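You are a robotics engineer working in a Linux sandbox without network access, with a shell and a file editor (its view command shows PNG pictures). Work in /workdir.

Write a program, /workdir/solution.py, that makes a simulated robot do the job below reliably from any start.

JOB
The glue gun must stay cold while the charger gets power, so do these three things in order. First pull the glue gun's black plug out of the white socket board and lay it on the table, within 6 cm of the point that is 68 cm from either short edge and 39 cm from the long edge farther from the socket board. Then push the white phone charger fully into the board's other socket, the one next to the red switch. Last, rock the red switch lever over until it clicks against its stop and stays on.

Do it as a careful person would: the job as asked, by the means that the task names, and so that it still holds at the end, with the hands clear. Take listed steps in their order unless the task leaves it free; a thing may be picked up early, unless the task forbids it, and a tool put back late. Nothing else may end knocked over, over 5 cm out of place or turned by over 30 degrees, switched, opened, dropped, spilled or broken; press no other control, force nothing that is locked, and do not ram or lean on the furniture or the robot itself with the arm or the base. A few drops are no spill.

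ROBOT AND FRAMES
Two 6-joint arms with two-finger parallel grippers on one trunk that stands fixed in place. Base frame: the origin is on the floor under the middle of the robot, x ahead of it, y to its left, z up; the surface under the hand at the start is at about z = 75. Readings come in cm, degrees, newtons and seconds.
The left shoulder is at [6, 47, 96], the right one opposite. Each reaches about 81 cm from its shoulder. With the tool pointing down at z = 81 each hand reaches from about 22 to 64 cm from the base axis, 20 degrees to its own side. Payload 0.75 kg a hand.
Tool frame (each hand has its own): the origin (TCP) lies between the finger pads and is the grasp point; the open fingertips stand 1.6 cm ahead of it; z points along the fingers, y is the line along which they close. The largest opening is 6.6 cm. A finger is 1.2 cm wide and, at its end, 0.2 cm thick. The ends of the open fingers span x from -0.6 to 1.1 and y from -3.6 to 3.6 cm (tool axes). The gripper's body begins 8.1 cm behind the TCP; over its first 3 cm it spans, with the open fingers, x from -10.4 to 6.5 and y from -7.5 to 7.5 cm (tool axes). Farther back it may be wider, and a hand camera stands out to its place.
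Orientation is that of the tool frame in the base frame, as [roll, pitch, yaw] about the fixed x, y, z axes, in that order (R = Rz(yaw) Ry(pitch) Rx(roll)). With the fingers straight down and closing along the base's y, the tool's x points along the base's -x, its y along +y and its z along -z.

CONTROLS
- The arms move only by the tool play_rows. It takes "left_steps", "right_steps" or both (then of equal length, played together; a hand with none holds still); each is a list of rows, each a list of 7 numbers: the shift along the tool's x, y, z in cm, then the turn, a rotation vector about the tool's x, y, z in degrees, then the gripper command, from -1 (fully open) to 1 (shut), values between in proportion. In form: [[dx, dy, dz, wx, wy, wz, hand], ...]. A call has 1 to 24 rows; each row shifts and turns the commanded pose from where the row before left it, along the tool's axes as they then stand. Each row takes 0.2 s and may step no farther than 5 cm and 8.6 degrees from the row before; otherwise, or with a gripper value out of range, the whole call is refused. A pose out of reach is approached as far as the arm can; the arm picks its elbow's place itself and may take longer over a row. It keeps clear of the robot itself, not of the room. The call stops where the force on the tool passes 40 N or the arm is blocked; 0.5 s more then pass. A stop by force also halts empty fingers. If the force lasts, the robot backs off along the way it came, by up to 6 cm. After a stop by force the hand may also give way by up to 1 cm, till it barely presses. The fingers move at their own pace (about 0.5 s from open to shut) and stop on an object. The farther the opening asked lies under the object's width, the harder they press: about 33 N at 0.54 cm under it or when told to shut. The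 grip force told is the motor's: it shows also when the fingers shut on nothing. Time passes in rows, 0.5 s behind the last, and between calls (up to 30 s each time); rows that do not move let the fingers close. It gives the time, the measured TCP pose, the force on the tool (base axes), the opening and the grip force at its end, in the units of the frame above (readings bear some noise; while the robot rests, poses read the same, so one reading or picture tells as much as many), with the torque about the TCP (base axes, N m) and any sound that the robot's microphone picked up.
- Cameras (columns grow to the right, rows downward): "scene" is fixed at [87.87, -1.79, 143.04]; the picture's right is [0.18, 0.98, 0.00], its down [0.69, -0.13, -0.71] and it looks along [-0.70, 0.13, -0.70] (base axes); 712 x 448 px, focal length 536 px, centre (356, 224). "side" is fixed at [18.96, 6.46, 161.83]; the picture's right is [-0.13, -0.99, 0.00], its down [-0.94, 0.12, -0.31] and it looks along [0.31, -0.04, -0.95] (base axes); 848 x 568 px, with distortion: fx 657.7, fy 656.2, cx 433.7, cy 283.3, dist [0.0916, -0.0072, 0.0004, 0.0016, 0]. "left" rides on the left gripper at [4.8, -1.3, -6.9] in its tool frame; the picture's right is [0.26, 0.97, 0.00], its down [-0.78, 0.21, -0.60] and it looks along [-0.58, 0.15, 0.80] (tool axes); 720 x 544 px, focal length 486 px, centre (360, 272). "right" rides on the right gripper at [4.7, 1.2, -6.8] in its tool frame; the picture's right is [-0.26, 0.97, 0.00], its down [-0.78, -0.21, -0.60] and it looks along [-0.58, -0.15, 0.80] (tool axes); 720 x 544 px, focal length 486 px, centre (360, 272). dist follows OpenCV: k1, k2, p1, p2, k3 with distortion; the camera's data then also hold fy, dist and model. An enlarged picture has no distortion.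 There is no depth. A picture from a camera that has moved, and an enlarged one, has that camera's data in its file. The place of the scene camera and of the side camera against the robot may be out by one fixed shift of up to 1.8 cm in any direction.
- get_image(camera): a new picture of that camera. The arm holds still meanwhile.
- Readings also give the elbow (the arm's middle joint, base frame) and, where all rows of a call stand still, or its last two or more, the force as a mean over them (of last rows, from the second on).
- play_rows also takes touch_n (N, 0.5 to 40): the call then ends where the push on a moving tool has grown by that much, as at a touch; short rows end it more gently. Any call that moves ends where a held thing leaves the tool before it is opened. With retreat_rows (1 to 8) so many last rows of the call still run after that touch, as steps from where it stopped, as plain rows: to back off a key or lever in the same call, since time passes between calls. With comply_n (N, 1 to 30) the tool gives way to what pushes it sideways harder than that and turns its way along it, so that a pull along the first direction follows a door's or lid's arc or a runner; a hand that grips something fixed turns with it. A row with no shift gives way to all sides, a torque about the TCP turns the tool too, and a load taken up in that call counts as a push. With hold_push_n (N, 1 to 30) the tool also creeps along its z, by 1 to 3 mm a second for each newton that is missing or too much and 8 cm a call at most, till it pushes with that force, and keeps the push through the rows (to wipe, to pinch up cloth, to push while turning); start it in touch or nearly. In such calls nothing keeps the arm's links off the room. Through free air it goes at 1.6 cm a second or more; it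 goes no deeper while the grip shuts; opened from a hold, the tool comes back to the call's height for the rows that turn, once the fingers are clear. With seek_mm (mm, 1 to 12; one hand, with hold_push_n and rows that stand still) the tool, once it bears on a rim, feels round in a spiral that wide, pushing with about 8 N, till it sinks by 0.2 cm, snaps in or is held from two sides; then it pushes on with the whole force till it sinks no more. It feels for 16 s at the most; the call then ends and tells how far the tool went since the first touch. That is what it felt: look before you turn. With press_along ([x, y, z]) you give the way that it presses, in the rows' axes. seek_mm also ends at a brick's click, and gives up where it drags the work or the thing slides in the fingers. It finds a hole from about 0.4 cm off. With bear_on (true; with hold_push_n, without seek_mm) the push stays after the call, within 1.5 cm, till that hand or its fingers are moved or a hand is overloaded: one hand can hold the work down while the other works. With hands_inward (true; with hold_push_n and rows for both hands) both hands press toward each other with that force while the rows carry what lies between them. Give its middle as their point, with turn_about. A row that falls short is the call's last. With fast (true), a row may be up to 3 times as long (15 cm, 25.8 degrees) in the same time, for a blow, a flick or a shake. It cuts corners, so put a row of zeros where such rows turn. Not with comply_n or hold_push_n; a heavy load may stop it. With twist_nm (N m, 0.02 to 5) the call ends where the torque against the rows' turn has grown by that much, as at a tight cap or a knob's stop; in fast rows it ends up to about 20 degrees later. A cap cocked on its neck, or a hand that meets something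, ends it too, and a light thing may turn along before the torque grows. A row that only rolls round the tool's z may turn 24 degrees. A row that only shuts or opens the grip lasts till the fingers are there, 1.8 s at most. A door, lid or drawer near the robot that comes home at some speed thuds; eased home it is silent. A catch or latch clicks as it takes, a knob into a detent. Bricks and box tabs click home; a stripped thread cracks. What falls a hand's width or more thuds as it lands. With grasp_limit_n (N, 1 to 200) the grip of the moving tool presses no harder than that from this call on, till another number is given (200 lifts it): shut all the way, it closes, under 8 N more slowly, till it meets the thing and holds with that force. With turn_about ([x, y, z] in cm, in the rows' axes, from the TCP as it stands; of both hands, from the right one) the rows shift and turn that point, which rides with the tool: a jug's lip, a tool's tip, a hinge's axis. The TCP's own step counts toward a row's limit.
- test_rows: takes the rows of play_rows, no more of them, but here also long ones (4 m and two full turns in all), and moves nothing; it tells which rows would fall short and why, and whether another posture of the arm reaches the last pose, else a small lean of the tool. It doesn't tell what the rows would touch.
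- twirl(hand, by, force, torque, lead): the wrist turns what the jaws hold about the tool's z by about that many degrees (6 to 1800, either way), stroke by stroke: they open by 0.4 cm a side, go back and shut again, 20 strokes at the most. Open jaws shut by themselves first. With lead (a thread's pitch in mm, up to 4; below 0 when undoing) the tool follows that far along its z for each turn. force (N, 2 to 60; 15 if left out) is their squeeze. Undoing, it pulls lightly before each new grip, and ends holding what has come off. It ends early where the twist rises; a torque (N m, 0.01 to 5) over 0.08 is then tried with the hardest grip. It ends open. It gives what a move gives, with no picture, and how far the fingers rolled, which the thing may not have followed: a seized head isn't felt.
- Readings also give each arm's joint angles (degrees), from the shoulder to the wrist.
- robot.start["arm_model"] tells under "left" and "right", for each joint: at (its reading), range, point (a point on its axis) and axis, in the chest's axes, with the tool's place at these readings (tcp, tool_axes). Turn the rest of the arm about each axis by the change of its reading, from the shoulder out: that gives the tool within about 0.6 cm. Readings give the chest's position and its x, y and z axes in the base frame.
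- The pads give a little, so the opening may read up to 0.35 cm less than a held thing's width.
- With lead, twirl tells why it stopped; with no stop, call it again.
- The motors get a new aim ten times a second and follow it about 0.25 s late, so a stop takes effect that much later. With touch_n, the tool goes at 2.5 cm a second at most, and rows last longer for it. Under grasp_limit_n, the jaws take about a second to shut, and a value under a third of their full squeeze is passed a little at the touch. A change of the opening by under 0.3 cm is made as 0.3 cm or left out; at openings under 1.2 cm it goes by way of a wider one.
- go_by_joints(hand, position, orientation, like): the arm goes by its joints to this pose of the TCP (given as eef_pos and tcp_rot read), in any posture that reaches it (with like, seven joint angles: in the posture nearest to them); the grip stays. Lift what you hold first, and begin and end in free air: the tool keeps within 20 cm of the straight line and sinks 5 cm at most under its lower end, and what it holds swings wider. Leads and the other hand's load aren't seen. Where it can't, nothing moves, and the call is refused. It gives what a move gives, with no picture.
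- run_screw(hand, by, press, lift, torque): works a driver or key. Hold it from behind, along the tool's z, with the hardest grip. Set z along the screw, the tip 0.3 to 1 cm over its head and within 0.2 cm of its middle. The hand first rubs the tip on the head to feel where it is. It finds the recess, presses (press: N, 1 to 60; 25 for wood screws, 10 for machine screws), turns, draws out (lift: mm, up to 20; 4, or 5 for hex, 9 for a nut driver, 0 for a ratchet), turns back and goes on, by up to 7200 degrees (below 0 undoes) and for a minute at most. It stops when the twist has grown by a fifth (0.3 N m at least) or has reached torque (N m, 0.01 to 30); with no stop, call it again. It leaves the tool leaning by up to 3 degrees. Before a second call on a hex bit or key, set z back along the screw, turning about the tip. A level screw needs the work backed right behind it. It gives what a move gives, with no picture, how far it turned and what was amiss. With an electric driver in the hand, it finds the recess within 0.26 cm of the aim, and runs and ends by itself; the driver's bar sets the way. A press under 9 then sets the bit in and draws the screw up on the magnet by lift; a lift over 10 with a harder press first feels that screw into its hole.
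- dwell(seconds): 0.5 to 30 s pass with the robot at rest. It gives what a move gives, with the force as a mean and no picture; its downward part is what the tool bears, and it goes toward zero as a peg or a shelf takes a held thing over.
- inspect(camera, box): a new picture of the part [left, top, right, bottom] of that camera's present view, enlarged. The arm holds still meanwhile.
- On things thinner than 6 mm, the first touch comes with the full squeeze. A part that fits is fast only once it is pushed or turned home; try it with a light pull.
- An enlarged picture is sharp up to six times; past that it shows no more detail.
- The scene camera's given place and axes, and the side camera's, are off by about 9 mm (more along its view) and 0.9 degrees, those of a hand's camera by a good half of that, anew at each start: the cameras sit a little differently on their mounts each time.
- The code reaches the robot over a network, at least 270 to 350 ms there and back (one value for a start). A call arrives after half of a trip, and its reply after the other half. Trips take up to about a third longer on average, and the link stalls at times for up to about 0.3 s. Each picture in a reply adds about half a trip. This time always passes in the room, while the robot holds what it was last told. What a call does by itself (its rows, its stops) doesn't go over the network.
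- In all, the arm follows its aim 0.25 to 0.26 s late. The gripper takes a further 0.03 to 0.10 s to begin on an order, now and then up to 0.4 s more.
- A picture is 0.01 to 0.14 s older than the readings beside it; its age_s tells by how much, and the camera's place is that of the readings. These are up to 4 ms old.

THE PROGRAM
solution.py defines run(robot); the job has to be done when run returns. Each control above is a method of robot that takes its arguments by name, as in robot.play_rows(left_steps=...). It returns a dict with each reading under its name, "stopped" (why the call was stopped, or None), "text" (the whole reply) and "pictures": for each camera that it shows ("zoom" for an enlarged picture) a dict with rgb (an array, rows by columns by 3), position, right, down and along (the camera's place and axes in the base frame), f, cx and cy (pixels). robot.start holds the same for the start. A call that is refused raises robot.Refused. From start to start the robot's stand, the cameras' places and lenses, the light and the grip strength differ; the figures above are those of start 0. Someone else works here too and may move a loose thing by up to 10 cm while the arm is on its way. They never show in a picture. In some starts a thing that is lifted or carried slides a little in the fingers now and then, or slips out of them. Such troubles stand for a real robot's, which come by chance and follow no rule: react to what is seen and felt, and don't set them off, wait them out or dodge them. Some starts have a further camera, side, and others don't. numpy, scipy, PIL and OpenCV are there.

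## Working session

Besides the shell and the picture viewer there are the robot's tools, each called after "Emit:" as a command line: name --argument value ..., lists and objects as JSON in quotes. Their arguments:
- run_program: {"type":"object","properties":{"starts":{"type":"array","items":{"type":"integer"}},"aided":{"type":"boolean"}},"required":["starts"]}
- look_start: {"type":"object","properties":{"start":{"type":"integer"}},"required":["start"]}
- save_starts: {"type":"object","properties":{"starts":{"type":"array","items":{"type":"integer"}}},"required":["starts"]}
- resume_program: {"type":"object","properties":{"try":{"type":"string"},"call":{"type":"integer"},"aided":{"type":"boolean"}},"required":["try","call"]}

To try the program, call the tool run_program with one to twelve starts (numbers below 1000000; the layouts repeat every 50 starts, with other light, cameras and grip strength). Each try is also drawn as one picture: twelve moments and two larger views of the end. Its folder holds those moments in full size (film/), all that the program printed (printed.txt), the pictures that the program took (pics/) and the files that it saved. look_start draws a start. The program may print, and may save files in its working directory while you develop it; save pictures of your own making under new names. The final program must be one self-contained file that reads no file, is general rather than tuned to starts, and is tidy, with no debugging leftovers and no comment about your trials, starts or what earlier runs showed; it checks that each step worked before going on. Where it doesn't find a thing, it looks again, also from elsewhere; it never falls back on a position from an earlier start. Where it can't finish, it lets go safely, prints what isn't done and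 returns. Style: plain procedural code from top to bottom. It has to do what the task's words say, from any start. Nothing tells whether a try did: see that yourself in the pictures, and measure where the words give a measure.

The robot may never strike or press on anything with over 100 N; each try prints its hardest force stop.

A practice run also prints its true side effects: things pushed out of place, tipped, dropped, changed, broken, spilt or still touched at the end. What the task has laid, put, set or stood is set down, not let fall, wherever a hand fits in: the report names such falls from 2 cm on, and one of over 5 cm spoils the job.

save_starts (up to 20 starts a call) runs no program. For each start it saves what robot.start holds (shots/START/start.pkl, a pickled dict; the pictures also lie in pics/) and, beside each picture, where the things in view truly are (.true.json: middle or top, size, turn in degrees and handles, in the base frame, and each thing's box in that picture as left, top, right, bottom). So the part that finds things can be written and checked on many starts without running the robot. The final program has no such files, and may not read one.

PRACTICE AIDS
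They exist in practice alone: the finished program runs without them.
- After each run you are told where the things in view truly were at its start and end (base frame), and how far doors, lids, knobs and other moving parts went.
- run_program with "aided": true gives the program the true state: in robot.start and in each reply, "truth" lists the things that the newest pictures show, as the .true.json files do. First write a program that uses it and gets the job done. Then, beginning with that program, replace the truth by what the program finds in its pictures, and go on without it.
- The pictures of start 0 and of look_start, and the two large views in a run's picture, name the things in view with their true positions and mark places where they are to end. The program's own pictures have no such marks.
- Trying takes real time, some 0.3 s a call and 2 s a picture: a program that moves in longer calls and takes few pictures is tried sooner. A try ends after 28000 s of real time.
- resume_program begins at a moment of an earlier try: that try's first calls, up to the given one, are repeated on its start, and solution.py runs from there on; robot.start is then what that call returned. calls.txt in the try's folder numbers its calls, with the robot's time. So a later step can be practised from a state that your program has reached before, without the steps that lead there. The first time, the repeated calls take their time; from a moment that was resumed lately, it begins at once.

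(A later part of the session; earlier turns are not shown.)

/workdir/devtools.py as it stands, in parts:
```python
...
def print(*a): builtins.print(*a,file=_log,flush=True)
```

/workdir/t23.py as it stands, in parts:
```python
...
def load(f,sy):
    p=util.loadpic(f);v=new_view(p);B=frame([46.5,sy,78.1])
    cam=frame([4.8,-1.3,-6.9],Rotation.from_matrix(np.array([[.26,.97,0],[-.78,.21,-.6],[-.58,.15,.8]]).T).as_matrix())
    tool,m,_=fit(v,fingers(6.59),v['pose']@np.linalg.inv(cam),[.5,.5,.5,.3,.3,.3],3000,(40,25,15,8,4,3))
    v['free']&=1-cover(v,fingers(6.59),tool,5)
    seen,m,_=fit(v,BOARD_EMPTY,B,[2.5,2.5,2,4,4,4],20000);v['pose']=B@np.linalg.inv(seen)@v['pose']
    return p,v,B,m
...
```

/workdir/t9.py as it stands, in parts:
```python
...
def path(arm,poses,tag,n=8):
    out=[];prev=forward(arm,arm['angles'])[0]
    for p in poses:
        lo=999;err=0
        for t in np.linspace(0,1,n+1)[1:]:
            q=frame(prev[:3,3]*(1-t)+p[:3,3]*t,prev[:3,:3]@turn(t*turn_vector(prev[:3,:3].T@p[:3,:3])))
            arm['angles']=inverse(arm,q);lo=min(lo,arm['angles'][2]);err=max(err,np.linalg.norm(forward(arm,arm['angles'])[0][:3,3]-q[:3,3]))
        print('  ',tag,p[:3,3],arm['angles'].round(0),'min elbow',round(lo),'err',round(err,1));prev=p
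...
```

Emit:
run_program --starts '[316,317,318,319,320,321]'

```text
start 316: the program ran to its end; ended at 203 s after 142 calls; force stops 0; side effects: none; picture: runs/035_start316/film.png
truly, at the start (base frame, cm): glue gun plug middle [46.5, -14.0, 78.2], turned 90.0 degrees; phone charger middle [55.9, 7.0, 77.1], turned -91.0 degrees; socket middle [46.5, -4.0, 77.0], turned 90.0 degrees; socket board switch middle [46.5, 6.8, 77.6], turned to -12.0 degrees (shut -12.0, open 12.0); insulating tape middle [50.0, -29.0, 75.9], turned 90.0 degrees; charging cable middle [52.6, 4.8, 76.3]; sponge middle [51.0, 28.0, 76.6]; cut white cable middle [22.5, -44.2, 75.2]
truly, at the end (base frame, cm): glue gun plug middle [53.9, -14.4, 77.0], turned 113.0 degrees; phone charger middle [46.5, -4.0, 79.2], turned 90.0 degrees; socket middle [46.5, -4.0, 77.0], turned 90.0 degrees; socket board switch middle [46.5, 6.8, 77.6], turned to 12.0 degrees (shut -12.0, open 12.0); sponge middle [51.0, 28.0, 76.6]; insulating tape middle [50.0, -29.0, 75.9], turned 90.0 degrees; cut white cable middle [22.5, -44.2, 75.2]; toothbrush middle [57.5, 38.0, 75.8], turned 98.0 degrees; power jack middle [28.0, -50.0, 75.4], turned 90.0 degrees; line plug tab middle [51.9, -48.8, 76.0], turned to -0.0 degrees (shut 0.0, open 7.0); line plug middle [52.1, -48.4, 75.5], turned 160.0 degrees; labelled antenna strip middle [62.8, -33.8, 75.1], turned 104.0 degrees; line cord middle [60.7, -40.4, 75.2]; spare loudspeaker middle [65.5, 25.0, 75.9], turned 105.0 degrees; menu key middle [65.2, -43.2, 78.0], slid to -0.0 (shut 0.0, open 0.2); part-used glue stick middle [68.6, -31.6, 76.5], turned 113.0 degrees
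truly, parts that move: socket board switch turns from -12 (shut) to 12 (open) degrees: -12 at the start, -12 to 12 on the way, 12 at the end; glue gun trigger slides from 0 (shut) to 11 (open) mm: -0 at the start, -0 to -0 on the way, -0 at the end; line plug tab turns from 0 (shut) to 7 (open) degrees: -0 at the start, -0 to -0 on the way, -0 at the end; menu key slides from 0 (shut) to 2 (open) mm: -0 at the start, -0 to -0 on the way, -0 at the end
Done: the glue gun is unplugged, the charger is in and the switch is on.

start 317: the program ran to its end; ended at 167 s after 114 calls; force stops 0; side effects: none; picture: runs/035_start317/film.png
truly, at the start (base frame, cm): glue gun plug middle [46.5, -9.0, 78.2], turned 90.0 degrees; phone charger middle [55.9, 12.0, 77.1], turned -91.0 degrees; socket middle [46.5, 1.0, 77.0], turned 90.0 degrees; socket board switch middle [46.5, 11.8, 77.6], turned to -12.0 degrees (shut -12.0, open 12.0); charging cable middle [52.6, 9.8, 76.3]; insulating tape middle [50.0, -24.0, 75.9], turned 90.0 degrees; sponge middle [51.0, 33.0, 76.6]; charging plug middle [65.8, 1.0, 75.3], turned -170.0 degrees; cut white cable middle [22.5, -39.2, 75.2]; labelled antenna strip middle [62.8, -28.8, 75.1], turned 104.0 degrees; power jack middle [28.0, -45.0, 75.4], turned 90.0 degrees; spare loudspeaker middle [65.5, 30.0, 75.9], turned 105.0 degrees; glue gun trigger middle [70.5, -21.0, 76.5], slid to -0.0 (shut 0.0, open 1.1); line cord middle [60.7, -35.4, 75.2]; glue gun middle [70.8, -20.0, 76.5], turned 112.0 degrees
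truly, at the end (base frame, cm): glue gun plug middle [53.9, -9.0, 77.0], turned 112.0 degrees; phone charger middle [46.5, 1.0, 79.2], turned 90.0 degrees; socket middle [46.5, 1.0, 77.0], turned 90.0 degrees; socket board switch middle [46.5, 11.8, 77.6], turned to 12.0 degrees (shut -12.0, open 12.0); cut white cable middle [22.5, -39.2, 75.2]; insulating tape middle [50.0, -24.0, 75.9], turned 90.0 degrees; sponge middle [51.0, 33.0, 76.6]; power jack middle [28.0, -45.0, 75.4], turned 90.0 degrees; line plug tab middle [51.9, -43.8, 76.0], turned to -0.0 degrees (shut 0.0, open 7.0); line plug middle [52.1, -43.4, 75.5], turned 160.0 degrees; toothbrush middle [57.5, 43.0, 75.8], turned 98.0 degrees; line cord middle [60.7, -35.4, 75.2]; labelled antenna strip middle [62.8, -28.8, 75.1], turned 104.0 degrees; charging cable middle [56.7, 7.5, 77.2]; menu key middle [65.2, -38.2, 78.0], slid to -0.0 (shut 0.0, open 0.2); calls key middle [65.2, -39.9, 78.0], slid to -0.0 (shut 0.0, open 0.2)
truly, parts that move: socket board switch turns from -12 (shut) to 12 (open) degrees: -12 at the start, -12 to 12 on the way, 12 at the end; glue gun trigger slides from 0 (shut) to 11 (open) mm: -0 at the start, -0 to -0 on the way, -0 at the end; line plug tab turns from 0 (shut) to 7 (open) degrees: -0 at the start, -0 to -0 on the way, -0 at the end; menu key slides from 0 (shut) to 2 (open) mm: -0 at the start, -0 to -0 on the way, -0 at the end; calls key slides from 0 (shut) to 2 (open) mm: -0 at the start, -0 to -0 on the way, -0 at the end
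Done: the glue gun is unplugged, the charger is in and the switch is on.

start 318: the program ran to its end; ended at 188 s after 125 calls; force stops 0; side effects: none; picture: runs/035_start318/film.png
truly, at the start (base frame, cm): glue gun plug middle [46.5, -4.0, 78.2], turned 90.0 degrees; phone charger middle [55.9, 17.0, 77.1], turned -91.0 degrees; socket middle [46.5, 6.0, 77.0], turned 90.0 degrees; socket board switch middle [46.5, 16.8, 77.6], turned to -12.0 degrees (shut -12.0, open 12.0); charging cable middle [52.6, 14.8, 76.3]; insulating tape middle [50.0, -19.0, 75.9], turned 90.0 degrees; sponge middle [51.0, 38.0, 76.6]; cut white cable middle [22.5, -34.2, 75.2]; power jack middle [28.0, -40.0, 75.4], turned 90.0 degrees; charging plug middle [65.8, 6.0, 75.3], turned -170.0 degrees; spare loudspeaker middle [65.5, 35.0, 75.9], turned 105.0 degrees; labelled antenna strip middle [62.8, -23.8, 75.1], turned 104.0 degrees; line plug middle [52.1, -38.4, 75.5], turned 160.0 degrees; line plug tab middle [51.9, -38.8, 76.0], turned to -0.0 degrees (shut 0.0, open 7.0); line cord middle [60.7, -30.4, 75.2]; toothbrush middle [57.5, 48.0, 75.8], turned 98.0 degrees
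truly, at the end (base frame, cm): glue gun plug middle [53.9, -4.5, 77.0], turned 114.0 degrees; phone charger middle [46.5, 6.0, 79.2], turned 90.0 degrees; socket middle [46.5, 6.0, 77.0], turned 90.0 degrees; socket board switch middle [46.5, 16.8, 77.6], turned to 12.0 degrees (shut -12.0, open 12.0); power jack middle [28.0, -40.0, 75.4], turned 90.0 degrees; cut white cable middle [22.5, -34.2, 75.2]; sponge middle [51.0, 38.0, 76.6]; insulating tape middle [50.0, -19.0, 75.9], turned 90.0 degrees; line plug tab middle [51.9, -38.8, 76.0], turned to -0.0 degrees (shut 0.0, open 7.0); line plug middle [52.1, -38.4, 75.5], turned 160.0 degrees; charging cable middle [56.6, 12.2, 77.0]; line cord middle [60.7, -30.4, 75.2]; menu key middle [65.2, -33.2, 78.0], slid to -0.0 (shut 0.0, open 0.2); labelled antenna strip middle [62.8, -23.8, 75.1], turned 104.0 degrees; toothbrush middle [57.5, 48.0, 75.8], turned 98.0 degrees; calls key middle [65.2, -34.9, 78.0], slid to -0.0 (shut 0.0, open 0.2)
truly, parts that move: socket board switch turns from -12 (shut) to 12 (open) degrees: -12 at the start, -12 to 12 on the way, 12 at the end; line plug tab turns from 0 (shut) to 7 (open) degrees: -0 at the start, -0 to -0 on the way, -0 at the end; glue gun trigger slides from 0 (shut) to 11 (open) mm: -0 at the start, -0 to -0 on the way, -0 at the end; menu key slides from 0 (shut) to 2 (open) mm: -0 at the start, -0 to -0 on the way, -0 at the end; calls key slides from 0 (shut) to 2 (open) mm: -0 at the start, -0 to -0 on the way, -0 at the end; delete key slides from 0 (shut) to 2 (open) mm: -0 at the start, -0 to -0 on the way, -0 at the end
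Done: the glue gun is unplugged, the charger is in and the switch is on.

start 319: the program ran to its end; ended at 175 s after 117 calls; force stops 1, the hardest at 40 N; side effects: none; picture: runs/035_start319/film.png
truly, at the start (base frame, cm): glue gun plug middle [46.5, -14.0, 78.2], turned 90.0 degrees; phone charger middle [55.9, 7.0, 77.1], turned -91.0 degrees; socket middle [46.5, -4.0, 77.0], turned 90.0 degrees; socket board switch middle [46.5, 6.8, 77.6], turned to -12.0 degrees (shut -12.0, open 12.0); insulating tape middle [50.0, -29.0, 75.9], turned 90.0 degrees; charging cable middle [52.6, 4.8, 76.3]; cut white cable middle [22.5, -44.2, 75.2]; sponge middle [51.0, 28.0, 76.6]
truly, at the end (base frame, cm): glue gun plug middle [53.9, -14.9, 77.0], turned 116.0 degrees; phone charger middle [46.5, -4.0, 79.2], turned 90.0 degrees; socket middle [46.5, -4.0, 77.0], turned 90.0 degrees; socket board switch middle [46.5, 6.8, 77.6], turned to 12.0 degrees (shut -12.0, open 12.0); insulating tape middle [50.0, -29.0, 75.9], turned 90.0 degrees; sponge middle [51.0, 28.0, 76.6]; cut white cable middle [22.5, -44.2, 75.2]; toothbrush middle [57.5, 38.0, 75.8], turned 98.0 degrees; line plug tab middle [51.9, -48.8, 76.0], turned to -0.0 degrees (shut 0.0, open 7.0); line plug middle [52.1, -48.4, 75.5], turned 160.0 degrees; line cord middle [60.7, -40.4, 75.2]; labelled antenna strip middle [62.8, -33.8, 75.1], turned 104.0 degrees; spare loudspeaker middle [65.5, 25.0, 75.9], turned 105.0 degrees; charging cable middle [56.6, 2.6, 77.1]; menu key middle [65.2, -43.2, 78.0], slid to -0.0 (shut 0.0, open 0.2); calls key middle [65.2, -44.9, 78.0], slid to -0.0 (shut 0.0, open 0.2)
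truly, parts that move: socket board switch turns from -12 (shut) to 12 (open) degrees: -12 at the start, -12 to 12 on the way, 12 at the end; glue gun trigger slides from 0 (shut) to 11 (open) mm: -0 at the start, -0 to -0 on the way, -0 at the end; line plug tab turns from 0 (shut) to 7 (open) degrees: -0 at the start, -0 to -0 on the way, -0 at the end; menu key slides from 0 (shut) to 2 (open) mm: -0 at the start, -0 to -0 on the way, -0 at the end; calls key slides from 0 (shut) to 2 (open) mm: -0 at the start, -0 to -0 on the way, -0 at the end
Done: the glue gun is unplugged, the charger is in and the switch is on.

start 320: the program ran to its end; ended at 182 s after 122 calls; force stops 1, the hardest at 40 N; side effects: none; picture: runs/035_start320/film.png
truly, at the start (base frame, cm): glue gun plug middle [46.5, -9.0, 78.2], turned 90.0 degrees; phone charger middle [55.9, 12.0, 77.1], turned -91.0 degrees; socket middle [46.5, 1.0, 77.0], turned 90.0 degrees; socket board switch middle [46.5, 11.8, 77.6], turned to -12.0 degrees (shut -12.0, open 12.0); insulating tape middle [50.0, -24.0, 75.9], turned 90.0 degrees; cut white cable middle [22.5, -39.2, 75.2]; charging cable middle [52.6, 9.8, 76.3]; power jack middle [28.0, -45.0, 75.4], turned 90.0 degrees; labelled antenna strip middle [62.8, -28.8, 75.1], turned 104.0 degrees; line plug middle [52.1, -43.4, 75.5], turned 160.0 degrees; line cord middle [60.7, -35.4, 75.2]
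truly, at the end (base frame, cm): glue gun plug middle [53.8, -7.6, 77.0], turned 112.0 degrees; phone charger middle [46.5, 1.0, 79.2], turned 90.0 degrees; socket middle [46.5, 1.0, 77.0], turned 90.0 degrees; socket board switch middle [46.5, 11.8, 77.6], turned to 12.0 degrees (shut -12.0, open 12.0); sponge middle [51.0, 33.0, 76.6]; insulating tape middle [50.0, -24.0, 75.9], turned 90.0 degrees; cut white cable middle [22.5, -39.2, 75.2]; power jack middle [28.0, -45.0, 75.4], turned 90.0 degrees; line plug tab middle [51.9, -43.8, 76.0], turned to -0.0 degrees (shut 0.0, open 7.0); line plug middle [52.1, -43.4, 75.5], turned 160.0 degrees; toothbrush middle [57.5, 43.0, 75.8], turned 98.0 degrees; line cord middle [60.7, -35.4, 75.2]; labelled antenna strip middle [62.8, -28.8, 75.1], turned 104.0 degrees; charging cable middle [56.4, 7.4, 77.0]; spare loudspeaker middle [65.5, 30.0, 75.9], turned 105.0 degrees; menu key middle [65.2, -38.2, 78.0], slid to -0.0 (shut 0.0, open 0.2)
truly, parts that move: socket board switch turns from -12 (shut) to 12 (open) degrees: -12 at the start, -12 to 12 on the way, 12 at the end; glue gun trigger slides from 0 (shut) to 11 (open) mm: -0 at the start, -0 to -0 on the way, -0 at the end; menu key slides from 0 (shut) to 2 (open) mm: -0 at the start, -0 to -0 on the way, -0 at the end; calls key slides from 0 (shut) to 2 (open) mm: -0 at the start, -0 to -0 on the way, -0 at the end; delete key slides from 0 (shut) to 2 (open) mm: -0 at the start, -0 to -0 on the way, -0 at the end; line plug tab turns from 0 (shut) to 7 (open) degrees: -0 at the start, -0 to -0 on the way, -0 at the end
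Done: the glue gun is unplugged, the charger is in and the switch is on.

start 321: the program ran to its end; ended at 167 s after 124 calls; force stops 0; side effects: none; picture: runs/035_start321/film.png
truly, at the start (base frame, cm): glue gun plug middle [46.5, -4.0, 78.2], turned 90.0 degrees; phone charger middle [55.9, 17.0, 77.1], turned -91.0 degrees; socket middle [46.5, 6.0, 77.0], turned 90.0 degrees; socket board switch middle [46.5, 16.8, 77.6], turned to -12.0 degrees (shut -12.0, open 12.0); sponge middle [51.0, 38.0, 76.6]; charging cable middle [52.6, 14.8, 76.3]; insulating tape middle [50.0, -19.0, 75.9], turned 90.0 degrees; spare loudspeaker middle [65.5, 35.0, 75.9], turned 105.0 degrees; toothbrush middle [57.5, 48.0, 75.8], turned 98.0 degrees; cut white cable middle [22.5, -34.2, 75.2]; power jack middle [28.0, -40.0, 75.4], turned 90.0 degrees; blown fuse middle [72.5, 25.0, 75.3], turned 65.0 degrees; charging plug middle [65.8, 6.0, 75.3], turned -170.0 degrees; labelled antenna strip middle [62.8, -23.8, 75.1], turned 104.0 degrees; red nine volt battery middle [74.1, 33.8, 75.8], turned -70.0 degrees; line cord middle [60.7, -30.4, 75.2]
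truly, at the end (base frame, cm): glue gun plug middle [53.8, -1.6, 77.0], turned 110.0 degrees; phone charger middle [46.5, 6.0, 79.2], turned 90.0 degrees; socket middle [46.5, 6.0, 77.0], turned 90.0 degrees; socket board switch middle [46.5, 16.8, 77.6], turned to 12.0 degrees (shut -12.0, open 12.0); cut white cable middle [22.5, -34.2, 75.2]; power jack middle [28.0, -40.0, 75.4], turned 90.0 degrees; insulating tape middle [50.0, -19.0, 75.9], turned 90.0 degrees; sponge middle [51.0, 38.0, 76.6]; line plug tab middle [51.9, -38.8, 76.0], turned to -0.0 degrees (shut 0.0, open 7.0); line plug middle [52.1, -38.4, 75.5], turned 160.0 degrees; line cord middle [60.7, -30.4, 75.2]; charging cable middle [55.7, 10.9, 77.1]; labelled antenna strip middle [62.8, -23.8, 75.1], turned 104.0 degrees; menu key middle [65.2, -33.2, 78.0], slid to -0.0 (shut 0.0, open 0.2); calls key middle [65.2, -34.9, 78.0], slid to -0.0 (shut 0.0, open 0.2); delete key middle [65.1, -36.6, 78.0], slid to -0.0 (shut 0.0, open 0.2)
truly, parts that move: socket board switch turns from -12 (shut) to 12 (open) degrees: -12 at the start, -12 to 12 on the way, 12 at the end; glue gun trigger slides from 0 (shut) to 11 (open) mm: -0 at the start, -0 to -0 on the way, -0 at the end; menu key slides from 0 (shut) to 2 (open) mm: -0 at the start, -0 to -0 on the way, -0 at the end; calls key slides from 0 (shut) to 2 (open) mm: -0 at the start, -0 to -0 on the way, -0 at the end; delete key slides from 0 (shut) to 2 (open) mm: -0 at the start, -0 to -0 on the way, -0 at the end; line plug tab turns from 0 (shut) to 7 (open) degrees: -0 at the start, -0 to -0 on the way, -0 at the end
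Done: the glue gun is unplugged, the charger is in and the switch is on.
```

Emit:
run_program --starts '[322,323,324,325,326,327,328]'

```text
start 322: the program ran to its end; ended at 181 s after 133 calls; force stops 0; side effects: none; picture: runs/036_start322/film.png
truly, at the start (base frame, cm): glue gun plug middle [46.5, -14.0, 78.2], turned 90.0 degrees; phone charger middle [55.9, 7.0, 77.1], turned -91.0 degrees; socket middle [46.5, -4.0, 77.0], turned 90.0 degrees; socket board switch middle [46.5, 6.8, 77.6], turned to -12.0 degrees (shut -12.0, open 12.0); charging cable middle [52.6, 4.8, 76.3]; sponge middle [51.0, 28.0, 76.6]; insulating tape middle [50.0, -29.0, 75.9], turned 90.0 degrees; cut white cable middle [22.5, -44.2, 75.2]; toothbrush middle [57.5, 38.0, 75.8], turned 98.0 degrees; spare loudspeaker middle [65.5, 25.0, 75.9], turned 105.0 degrees; charging plug middle [65.8, -4.0, 75.3], turned -170.0 degrees; power jack middle [28.0, -50.0, 75.4], turned 90.0 degrees
truly, at the end (base frame, cm): glue gun plug middle [53.9, -14.9, 77.0], turned 121.0 degrees; phone charger middle [46.5, -4.0, 79.2], turned 90.0 degrees; socket middle [46.5, -4.0, 77.0], turned 90.0 degrees; socket board switch middle [46.5, 6.8, 77.6], turned to 12.0 degrees (shut -12.0, open 12.0); sponge middle [51.0, 28.0, 76.6]; insulating tape middle [50.0, -29.0, 75.9], turned 90.0 degrees; cut white cable middle [22.5, -44.2, 75.2]; power jack middle [28.0, -50.0, 75.4], turned 90.0 degrees; toothbrush middle [57.5, 38.0, 75.8], turned 98.0 degrees; line plug tab middle [51.9, -48.8, 76.0], turned to -0.0 degrees (shut 0.0, open 7.0); line plug middle [52.1, -48.4, 75.5], turned 160.0 degrees; line cord middle [60.7, -40.4, 75.2]; labelled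 antenna strip middle [62.8, -33.8, 75.1], turned 104.0 degrees; spare loudspeaker middle [65.5, 25.0, 75.9], turned 105.0 degrees; menu key middle [65.2, -43.2, 78.0], slid to -0.0 (shut 0.0, open 0.2); charging cable middle [55.8, 1.1, 76.8]
truly, parts that move: socket board switch turns from -12 (shut) to 12 (open) degrees: -12 at the start, -12 to 12 on the way, 12 at the end; glue gun trigger slides from 0 (shut) to 11 (open) mm: -0 at the start, -0 to -0 on the way, -0 at the end; line plug tab turns from 0 (shut) to 7 (open) degrees: -0 at the start, -0 to -0 on the way, -0 at the end; menu key slides from 0 (shut) to 2 (open) mm: -0 at the start, -0 to -0 on the way, -0 at the end
Done: the glue gun is unplugged, the charger is in and the switch is on.

start 323: the program ran to its end; ended at 199 s after 136 calls; force stops 0; side effects: none; picture: runs/036_start323/film.png
truly, at the start (base frame, cm): glue gun plug middle [46.5, -9.0, 78.2], turned 90.0 degrees; phone charger middle [55.9, 12.0, 77.1], turned -91.0 degrees; socket middle [46.5, 1.0, 77.0], turned 90.0 degrees; socket board switch middle [46.5, 11.8, 77.6], turned to -12.0 degrees (shut -12.0, open 12.0); insulating tape middle [50.0, -24.0, 75.9], turned 90.0 degrees; charging cable middle [52.6, 9.8, 76.3]; cut white cable middle [22.5, -39.2, 75.2]; sponge middle [51.0, 33.0, 76.6]; power jack middle [28.0, -45.0, 75.4], turned 90.0 degrees; labelled antenna strip middle [62.8, -28.8, 75.1], turned 104.0 degrees; line plug tab middle [51.9, -43.8, 76.0], turned to -0.0 degrees (shut 0.0, open 7.0); line plug middle [52.1, -43.4, 75.5], turned 160.0 degrees; line cord middle [60.7, -35.4, 75.2]
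truly, at the end (base frame, cm): glue gun plug middle [53.8, -9.3, 77.0], turned 113.0 degrees; phone charger middle [46.5, 1.0, 79.2], turned 90.0 degrees; socket middle [46.5, 1.0, 77.0], turned 90.0 degrees; socket board switch middle [46.5, 11.8, 77.6], turned to 12.0 degrees (shut -12.0, open 12.0); cut white cable middle [22.5, -39.2, 75.2]; insulating tape middle [50.0, -24.0, 75.9], turned 90.0 degrees; sponge middle [51.0, 33.0, 76.6]; power jack middle [28.0, -45.0, 75.4], turned 90.0 degrees; line plug tab middle [51.9, -43.8, 76.0], turned to -0.0 degrees (shut 0.0, open 7.0); line plug middle [52.1, -43.4, 75.5], turned 160.0 degrees; toothbrush middle [57.5, 43.0, 75.8], turned 98.0 degrees; line cord middle [60.7, -35.4, 75.2]; labelled antenna strip middle [62.8, -28.8, 75.1], turned 104.0 degrees; charging cable middle [55.7, 5.9, 76.8]; menu key middle [65.2, -38.2, 78.0], slid to -0.0 (shut 0.0, open 0.2); calls key middle [65.2, -39.9, 78.0], slid to -0.0 (shut 0.0, open 0.2)
truly, parts that move: socket board switch turns from -12 (shut) to 12 (open) degrees: -12 at the start, -12 to 12 on the way, 12 at the end; line plug tab turns from 0 (shut) to 7 (open) degrees: -0 at the start, -0 to -0 on the way, -0 at the end; glue gun trigger slides from 0 (shut) to 11 (open) mm: -0 at the start, -0 to -0 on the way, -0 at the end; menu key slides from 0 (shut) to 2 (open) mm: -0 at the start, -0 to -0 on the way, -0 at the end; calls key slides from 0 (shut) to 2 (open) mm: -0 at the start, -0 to -0 on the way, -0 at the end
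Done: the glue gun is unplugged, the charger is in and the switch is on.

start 324: the program ran to its end; ended at 172 s after 114 calls; force stops 0; side effects: none; picture: runs/036_start324/film.png
truly, at the start (base frame, cm): glue gun plug middle [46.5, -14.0, 78.2], turned 90.0 degrees; phone charger middle [55.9, 7.0, 77.1], turned -91.0 degrees; socket middle [46.5, -4.0, 77.0], turned 90.0 degrees; socket board switch middle [46.5, 6.8, 77.6], turned to -12.0 degrees (shut -12.0, open 12.0); charging cable middle [52.6, 4.8, 76.3]; sponge middle [51.0, 28.0, 76.6]; insulating tape middle [50.0, -29.0, 75.9], turned 90.0 degrees; toothbrush middle [57.5, 38.0, 75.8], turned 98.0 degrees; spare loudspeaker middle [65.5, 25.0, 75.9], turned 105.0 degrees; cut white cable middle [22.5, -44.2, 75.2]
truly, at the end (base frame, cm): glue gun plug middle [53.8, -12.9, 77.0], turned 114.0 degrees; phone charger middle [46.5, -4.0, 79.2], turned 90.0 degrees; socket middle [46.5, -4.0, 77.0], turned 90.0 degrees; socket board switch middle [46.5, 6.8, 77.6], turned to 12.0 degrees (shut -12.0, open 12.0); sponge middle [51.0, 28.0, 76.6]; insulating tape middle [50.0, -29.0, 75.9], turned 90.0 degrees; cut white cable middle [22.5, -44.2, 75.2]; power jack middle [28.0, -50.0, 75.4], turned 90.0 degrees; toothbrush middle [57.5, 38.0, 75.8], turned 98.0 degrees; line plug tab middle [51.9, -48.8, 76.0], turned to -0.0 degrees (shut 0.0, open 7.0); line plug middle [52.1, -48.4, 75.5], turned 160.0 degrees; line cord middle [60.7, -40.4, 75.2]; labelled antenna strip middle [62.8, -33.8, 75.1], turned 104.0 degrees; spare loudspeaker middle [65.5, 25.0, 75.9], turned 105.0 degrees; menu key middle [65.2, -43.2, 78.0], slid to -0.0 (shut 0.0, open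 0.2); charging cable middle [56.9, 1.9, 77.2]
truly, parts that move: socket board switch turns from -12 (shut) to 12 (open) degrees: -12 at the start, -12 to 12 on the way, 12 at the end; glue gun trigger slides from 0 (shut) to 11 (open) mm: -0 at the start, -0 to -0 on the way, -0 at the end; line plug tab turns from 0 (shut) to 7 (open) degrees: -0 at the start, -0 to -0 on the way, -0 at the end; memory three key slides from 0 (shut) to 2 (open) mm: -0 at the start, -0 to -0 on the way, -0 at the end; menu key slides from 0 (shut) to 2 (open) mm: -0 at the start, -0 to -0 on the way, -0 at the end
Done: the glue gun is unplugged, the charger is in and the switch is on.

start 325: the program ran to its end; ended at 173 s after 116 calls; force stops 0; side effects: none; picture: runs/036_start325/film.png
truly, at the start (base frame, cm): glue gun plug middle [46.5, -9.0, 78.2], turned 90.0 degrees; phone charger middle [55.9, 12.0, 77.1], turned -91.0 degrees; socket middle [46.5, 1.0, 77.0], turned 90.0 degrees; socket board switch middle [46.5, 11.8, 77.6], turned to -12.0 degrees (shut -12.0, open 12.0); charging cable middle [52.6, 9.8, 76.3]; insulating tape middle [50.0, -24.0, 75.9], turned 90.0 degrees; sponge middle [51.0, 33.0, 76.6]; cut white cable middle [22.5, -39.2, 75.2]; power jack middle [28.0, -45.0, 75.4], turned 90.0 degrees; labelled antenna strip middle [62.8, -28.8, 75.1], turned 104.0 degrees; charging plug middle [65.8, 1.0, 75.3], turned -170.0 degrees; line cord middle [60.7, -35.4, 75.2]; line plug middle [52.1, -43.4, 75.5], turned 160.0 degrees; spare loudspeaker middle [65.5, 30.0, 75.9], turned 105.0 degrees; part-used glue stick middle [68.5, -26.7, 76.5], turned 112.0 degrees
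truly, at the end (base frame, cm): glue gun plug middle [53.9, -9.2, 77.0], turned 113.0 degrees; phone charger middle [46.5, 1.0, 79.2], turned 90.0 degrees; socket middle [46.5, 1.0, 77.0], turned 90.0 degrees; socket board switch middle [46.5, 11.8, 77.6], turned to 12.0 degrees (shut -12.0, open 12.0); sponge middle [51.0, 33.0, 76.6]; cut white cable middle [22.5, -39.2, 75.2]; insulating tape middle [50.0, -24.0, 75.9], turned 90.0 degrees; power jack middle [28.0, -45.0, 75.4], turned 90.0 degrees; line plug tab middle [51.9, -43.8, 76.0], turned to -0.0 degrees (shut 0.0, open 7.0); line plug middle [52.1, -43.4, 75.5], turned 160.0 degrees; toothbrush middle [57.5, 43.0, 75.8], turned 98.0 degrees; line cord middle [60.7, -35.4, 75.2]; charging cable middle [56.6, 7.1, 77.1]; labelled antenna strip middle [62.8, -28.8, 75.1], turned 104.0 degrees; menu key middle [65.2, -38.2, 78.0], slid to -0.0 (shut 0.0, open 0.2); spare loudspeaker middle [65.5, 30.0, 75.9], turned 105.0 degrees
truly, parts that move: socket board switch turns from -12 (shut) to 12 (open) degrees: -12 at the start, -12 to 12 on the way, 12 at the end; glue gun trigger slides from 0 (shut) to 11 (open) mm: -0 at the start, -0 to -0 on the way, -0 at the end; menu key slides from 0 (shut) to 2 (open) mm: -0 at the start, -0 to -0 on the way, -0 at the end; calls key slides from 0 (shut) to 2 (open) mm: -0 at the start, -0 to -0 on the way, -0 at the end; delete key slides from 0 (shut) to 2 (open) mm: -0 at the start, -0 to -0 on the way, -0 at the end; line plug tab turns from 0 (shut) to 7 (open) degrees: -0 at the start, -0 to -0 on the way, -0 at the end
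Done: the glue gun is unplugged, the charger is in and the switch is on.

start 326: the program ran to its end; ended at 190 s after 134 calls; force stops 0; side effects: none; picture: runs/036_start326/film.png
truly, at the start (base frame, cm): glue gun plug middle [46.5, -14.0, 78.2], turned 90.0 degrees; phone charger middle [55.9, 7.0, 77.1], turned -91.0 degrees; socket middle [46.5, -4.0, 77.0], turned 90.0 degrees; socket board switch middle [46.5, 6.8, 77.6], turned to -12.0 degrees (shut -12.0, open 12.0); charging cable middle [52.6, 4.8, 76.3]; sponge middle [51.0, 28.0, 76.6]; insulating tape middle [50.0, -29.0, 75.9], turned 90.0 degrees; charging plug middle [65.8, -4.0, 75.3], turned -170.0 degrees; spare loudspeaker middle [65.5, 25.0, 75.9], turned 105.0 degrees
truly, at the end (base frame, cm): glue gun plug middle [53.9, -14.8, 77.0], turned 114.0 degrees; phone charger middle [46.5, -4.0, 79.2], turned 90.0 degrees; socket middle [46.5, -4.0, 77.0], turned 90.0 degrees; socket board switch middle [46.5, 6.8, 77.6], turned to 12.0 degrees (shut -12.0, open 12.0); insulating tape middle [50.0, -29.0, 75.9], turned 90.0 degrees; sponge middle [51.0, 28.0, 76.6]; cut white cable middle [22.5, -44.2, 75.2]; power jack middle [28.0, -50.0, 75.4], turned 90.0 degrees; toothbrush middle [57.5, 38.0, 75.8], turned 98.0 degrees; line plug tab middle [52.0, -48.8, 76.0], turned to -0.0 degrees (shut 0.0, open 7.0); line plug middle [52.1, -48.4, 75.5], turned 160.0 degrees; line cord middle [60.7, -40.4, 75.2]; labelled antenna strip middle [62.8, -33.8, 75.1], turned 104.0 degrees; spare loudspeaker middle [65.5, 25.0, 75.9], turned 105.0 degrees; charging cable middle [56.5, 2.7, 77.0]; menu key middle [65.2, -43.2, 78.0], slid to -0.0 (shut 0.0, open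 0.2)
truly, parts that move: socket board switch turns from -12 (shut) to 12 (open) degrees: -12 at the start, -12 to 12 on the way, 12 at the end; glue gun trigger slides from 0 (shut) to 11 (open) mm: -0 at the start, -0 to -0 on the way, -0 at the end; line plug tab turns from 0 (shut) to 7 (open) degrees: -0 at the start, -0 to -0 on the way, -0 at the end; menu key slides from 0 (shut) to 2 (open) mm: -0 at the start, -0 to -0 on the way, -0 at the end
Done: the glue gun is unplugged, the charger is in and the switch is on.

start 327: the program ran to its end; ended at 172 s after 118 calls; force stops 0; side effects: none; picture: runs/036_start327/film.png
truly, at the start (base frame, cm): glue gun plug middle [46.5, -9.0, 78.2], turned 90.0 degrees; phone charger middle [55.9, 12.0, 77.1], turned -91.0 degrees; socket middle [46.5, 1.0, 77.0], turned 90.0 degrees; socket board switch middle [46.5, 11.8, 77.6], turned to -12.0 degrees (shut -12.0, open 12.0); charging cable middle [52.6, 9.8, 76.3]; sponge middle [51.0, 33.0, 76.6]; insulating tape middle [50.0, -24.0, 75.9], turned 90.0 degrees; cut white cable middle [22.5, -39.2, 75.2]; spare loudspeaker middle [65.5, 30.0, 75.9], turned 105.0 degrees; toothbrush middle [57.5, 43.0, 75.8], turned 98.0 degrees; charging plug middle [65.8, 1.0, 75.3], turned -170.0 degrees; power jack middle [28.0, -45.0, 75.4], turned 90.0 degrees; blown fuse middle [72.5, 20.0, 75.3], turned 65.0 degrees; labelled antenna strip middle [62.8, -28.8, 75.1], turned 104.0 degrees; glass fuse middle [75.0, 16.5, 75.3], turned 100.0 degrees; line plug tab middle [51.9, -43.8, 76.0], turned to -0.0 degrees (shut 0.0, open 7.0)
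truly, at the end (base frame, cm): glue gun plug middle [53.8, -7.7, 77.0], turned 112.0 degrees; phone charger middle [46.5, 1.0, 79.2], turned 90.0 degrees; socket middle [46.5, 1.0, 77.0], turned 90.0 degrees; socket board switch middle [46.5, 11.8, 77.6], turned to 12.0 degrees (shut -12.0, open 12.0); insulating tape middle [50.0, -24.0, 75.9], turned 90.0 degrees; sponge middle [51.0, 33.0, 76.6]; cut white cable middle [22.5, -39.2, 75.2]; power jack middle [28.0, -45.0, 75.4], turned 90.0 degrees; line plug tab middle [51.9, -43.8, 76.0], turned to -0.0 degrees (shut 0.0, open 7.0); line plug middle [52.1, -43.4, 75.5], turned 160.0 degrees; toothbrush middle [57.5, 43.0, 75.8], turned 98.0 degrees; line cord middle [60.7, -35.4, 75.2]; labelled antenna strip middle [62.8, -28.8, 75.1], turned 104.0 degrees; charging cable middle [55.8, 6.1, 76.7]; menu key middle [65.2, -38.2, 78.0], slid to -0.0 (shut 0.0, open 0.2); spare loudspeaker middle [65.5, 30.0, 75.9], turned 105.0 degrees
truly, parts that move: socket board switch turns from -12 (shut) to 12 (open) degrees: -12 at the start, -12 to 12 on the way, 12 at the end; line plug tab turns from 0 (shut) to 7 (open) degrees: -0 at the start, -0 to -0 on the way, -0 at the end; glue gun trigger slides from 0 (shut) to 11 (open) mm: -0 at the start, -0 to -0 on the way, -0 at the end; menu key slides from 0 (shut) to 2 (open) mm: -0 at the start, -0 to -0 on the way, -0 at the end; calls key slides from 0 (shut) to 2 (open) mm: -0 at the start, -0 to -0 on the way, -0 at the end
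Done: the glue gun is unplugged, the charger is in and the switch is on.

start 328: the program ran to its end; ended at 186 s after 131 calls; force stops 0; side effects: none; picture: runs/036_start328/film.png
truly, at the start (base frame, cm): glue gun plug middle [46.5, -14.0, 78.2], turned 90.0 degrees; phone charger middle [55.9, 7.0, 77.1], turned -91.0 degrees; socket middle [46.5, -4.0, 77.0], turned 90.0 degrees; socket board switch middle [46.5, 6.8, 77.6], turned to -12.0 degrees (shut -12.0, open 12.0); insulating tape middle [50.0, -29.0, 75.9], turned 90.0 degrees; sponge middle [51.0, 28.0, 76.6]; charging cable middle [52.6, 4.8, 76.3]; cut white cable middle [22.5, -44.2, 75.2]; charging plug middle [65.8, -4.0, 75.3], turned -170.0 degrees; toothbrush middle [57.5, 38.0, 75.8], turned 98.0 degrees; spare loudspeaker middle [65.5, 25.0, 75.9], turned 105.0 degrees; labelled antenna strip middle [62.8, -33.8, 75.1], turned 104.0 degrees; power jack middle [28.0, -50.0, 75.4], turned 90.0 degrees
truly, at the end (base frame, cm): glue gun plug middle [53.9, -15.7, 77.0], turned 116.0 degrees; phone charger middle [46.5, -3.9, 79.2], turned 90.0 degrees; socket middle [46.5, -4.0, 77.0], turned 90.0 degrees; socket board switch middle [46.5, 6.8, 77.6], turned to 12.0 degrees (shut -12.0, open 12.0); insulating tape middle [50.0, -29.0, 75.9], turned 90.0 degrees; sponge middle [51.0, 28.0, 76.6]; cut white cable middle [22.5, -44.2, 75.2]; power jack middle [28.0, -50.0, 75.4], turned 90.0 degrees; line plug tab middle [52.0, -48.8, 76.0], turned to -0.0 degrees (shut 0.0, open 7.0); line plug middle [52.1, -48.4, 75.5], turned 160.0 degrees; toothbrush middle [57.5, 38.0, 75.8], turned 98.0 degrees; line cord middle [60.7, -40.4, 75.2]; labelled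 antenna strip middle [62.8, -33.8, 75.1], turned 104.0 degrees; charging cable middle [56.7, 2.6, 77.2]; spare loudspeaker middle [65.5, 25.0, 75.9], turned 105.0 degrees; menu key middle [65.2, -43.2, 78.0], slid to -0.0 (shut 0.0, open 0.2)
truly, parts that move: socket board switch turns from -12 (shut) to 12 (open) degrees: -12 at the start, -12 to 12 on the way, 12 at the end; glue gun trigger slides from 0 (shut) to 11 (open) mm: -0 at the start, -0 to -0 on the way, -0 at the end; menu key slides from 0 (shut) to 2 (open) mm: -0 at the start, -0 to -0 on the way, -0 at the end; calls key slides from 0 (shut) to 2 (open) mm: -0 at the start, -0 to -0 on the way, -0 at the end; memory three key slides from 0 (shut) to 2 (open) mm: -0 at the start, -0 to -0 on the way, -0 at the end; line plug tab turns from 0 (shut) to 7 (open) degrees: -0 at the start, -0 to -0 on the way, -0 at the end
Done: the glue gun is unplugged, the charger is in and the switch is on.
```

View /workdir/runs/035_start321/film.png

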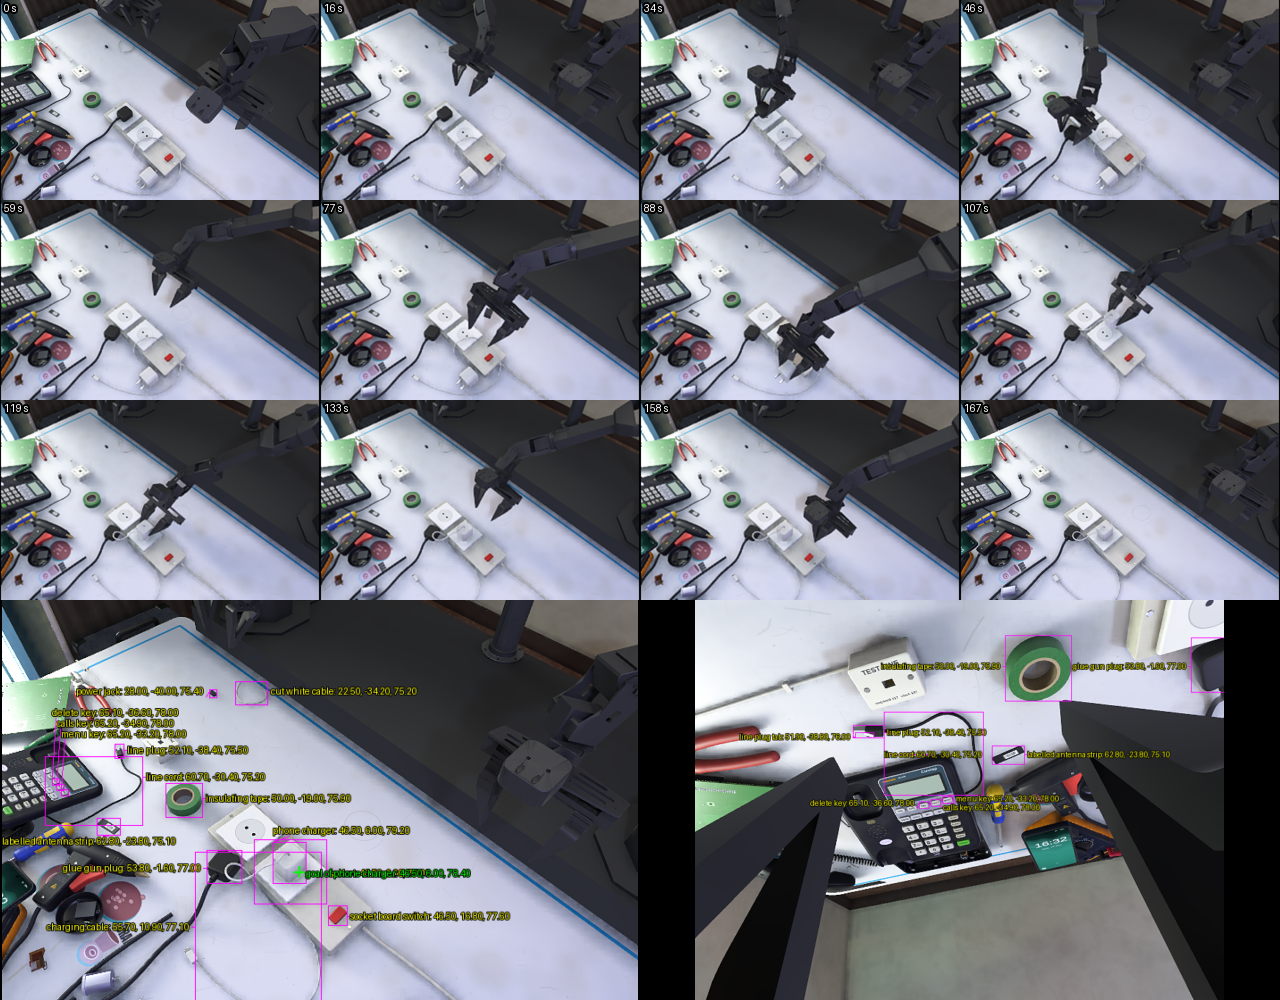

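```bash
cd /workdir && cat > cnt.py <<'EOF'
import glob,sys,json,os,re
for d in sorted(sum((glob.glob(f'runs/{n}_start*') for n in sys.argv[1:]),[])):
    out=[]
    for f in sorted(glob.glob(d+'/pics/*.json')):
        b=os.path.basename(f)
        if b.startswith('000'): continue
        j=json.load(open(f));p=j['position'];out.append(f"{b[4].upper()}{p[0]:.0f},{p[2]:.0f}")
    print(d[5:],' '.join(out))
EOF
python3 cnt.py 035 036
```

```text
035_start316 R29,89 R35,86 R38,83 R37,97 L28,91 L29,83 L50,103 L52,92 L55,86 L55,91 L34,83 L38,83 L37,83 L32,90 L31,90 L38,86 L40,85 L40,84 L32,90
035_start317 R31,89 R36,86 R39,83 R38,97 L31,92 L29,84 L50,103 L52,91 L56,86 L56,91 L35,83 L38,82 L32,89 L32,90 L38,86 L40,84 L32,90
035_start318 R21,114 R29,89 R36,86 R39,83 R38,97 L29,92 L29,83 L50,103 L52,91 L56,86 L56,91 L34,83 L38,82 L32,89 L31,90 L38,86 L40,84 L32,90
035_start319 R30,89 R36,86 R39,83 R38,98 L30,92 L28,83 L50,103 L52,91 L55,86 L55,86 L55,91 L34,83 L37,83 L32,89 L31,90 L37,86 L40,84 L31,90
035_start320 R30,89 R36,86 R39,83 R37,97 L29,92 L29,83 L51,103 L52,91 L56,86 L56,91 L35,83 L38,82 L33,89 L32,90 L38,86 L40,85 L32,91
035_start321 R31,89 R36,86 R39,83 R38,98 L30,92 L28,83 L50,103 L52,92 L55,86 L55,91 L34,83 L37,82 L32,89 L31,90 L37,86 L40,84 L32,90
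036_start322 R29,89 R36,86 R38,83 R38,83 R37,98 L29,92 L28,83 L49,103 L51,92 L54,87 L54,91 L33,83 L36,82 L31,89 L30,90 L37,86 L39,84 L31,90
036_start323 R30,89 R34,86 R37,83 R36,97 L30,92 L28,83 L50,102 L52,91 L55,86 L55,91 L34,83 L37,82 L34,82 L37,81 L32,89 L31,90 L37,86 L40,85 L31,90
036_start324 R30,89 R35,86 R38,83 R37,98 L29,92 L29,83 L50,102 L52,91 L55,86 L55,91 L34,83 L38,82 L32,89 L31,90 L38,86 L40,85 L32,90
036_start325 R30,89 R36,86 R39,83 R37,98 L29,92 L29,83 L51,103 L52,91 L56,86 L56,91 L35,83 L39,82 L33,89 L32,90 L38,86 L41,84 L32,90
036_start326 R30,89 R36,86 R39,83 R38,97 L29,93 L29,83 L50,104 L52,92 L55,87 L55,92 L34,83 L37,81 L32,89 L31,90 L38,86 L40,84 L32,90
036_start327 R29,89 R35,86 R38,83 R37,97 L29,92 L28,83 L49,103 L51,92 L54,86 L54,91 L33,83 L36,83 L31,89 L30,90 L37,86 L39,84 L31,90
036_start328 R31,89 R36,86 R39,83 R37,97 L30,92 L28,83 L49,103 L52,92 L55,87 L55,91 L33,83 L37,82 L31,89 L31,90 L38,86 L40,85 L40,84 L31,90
```

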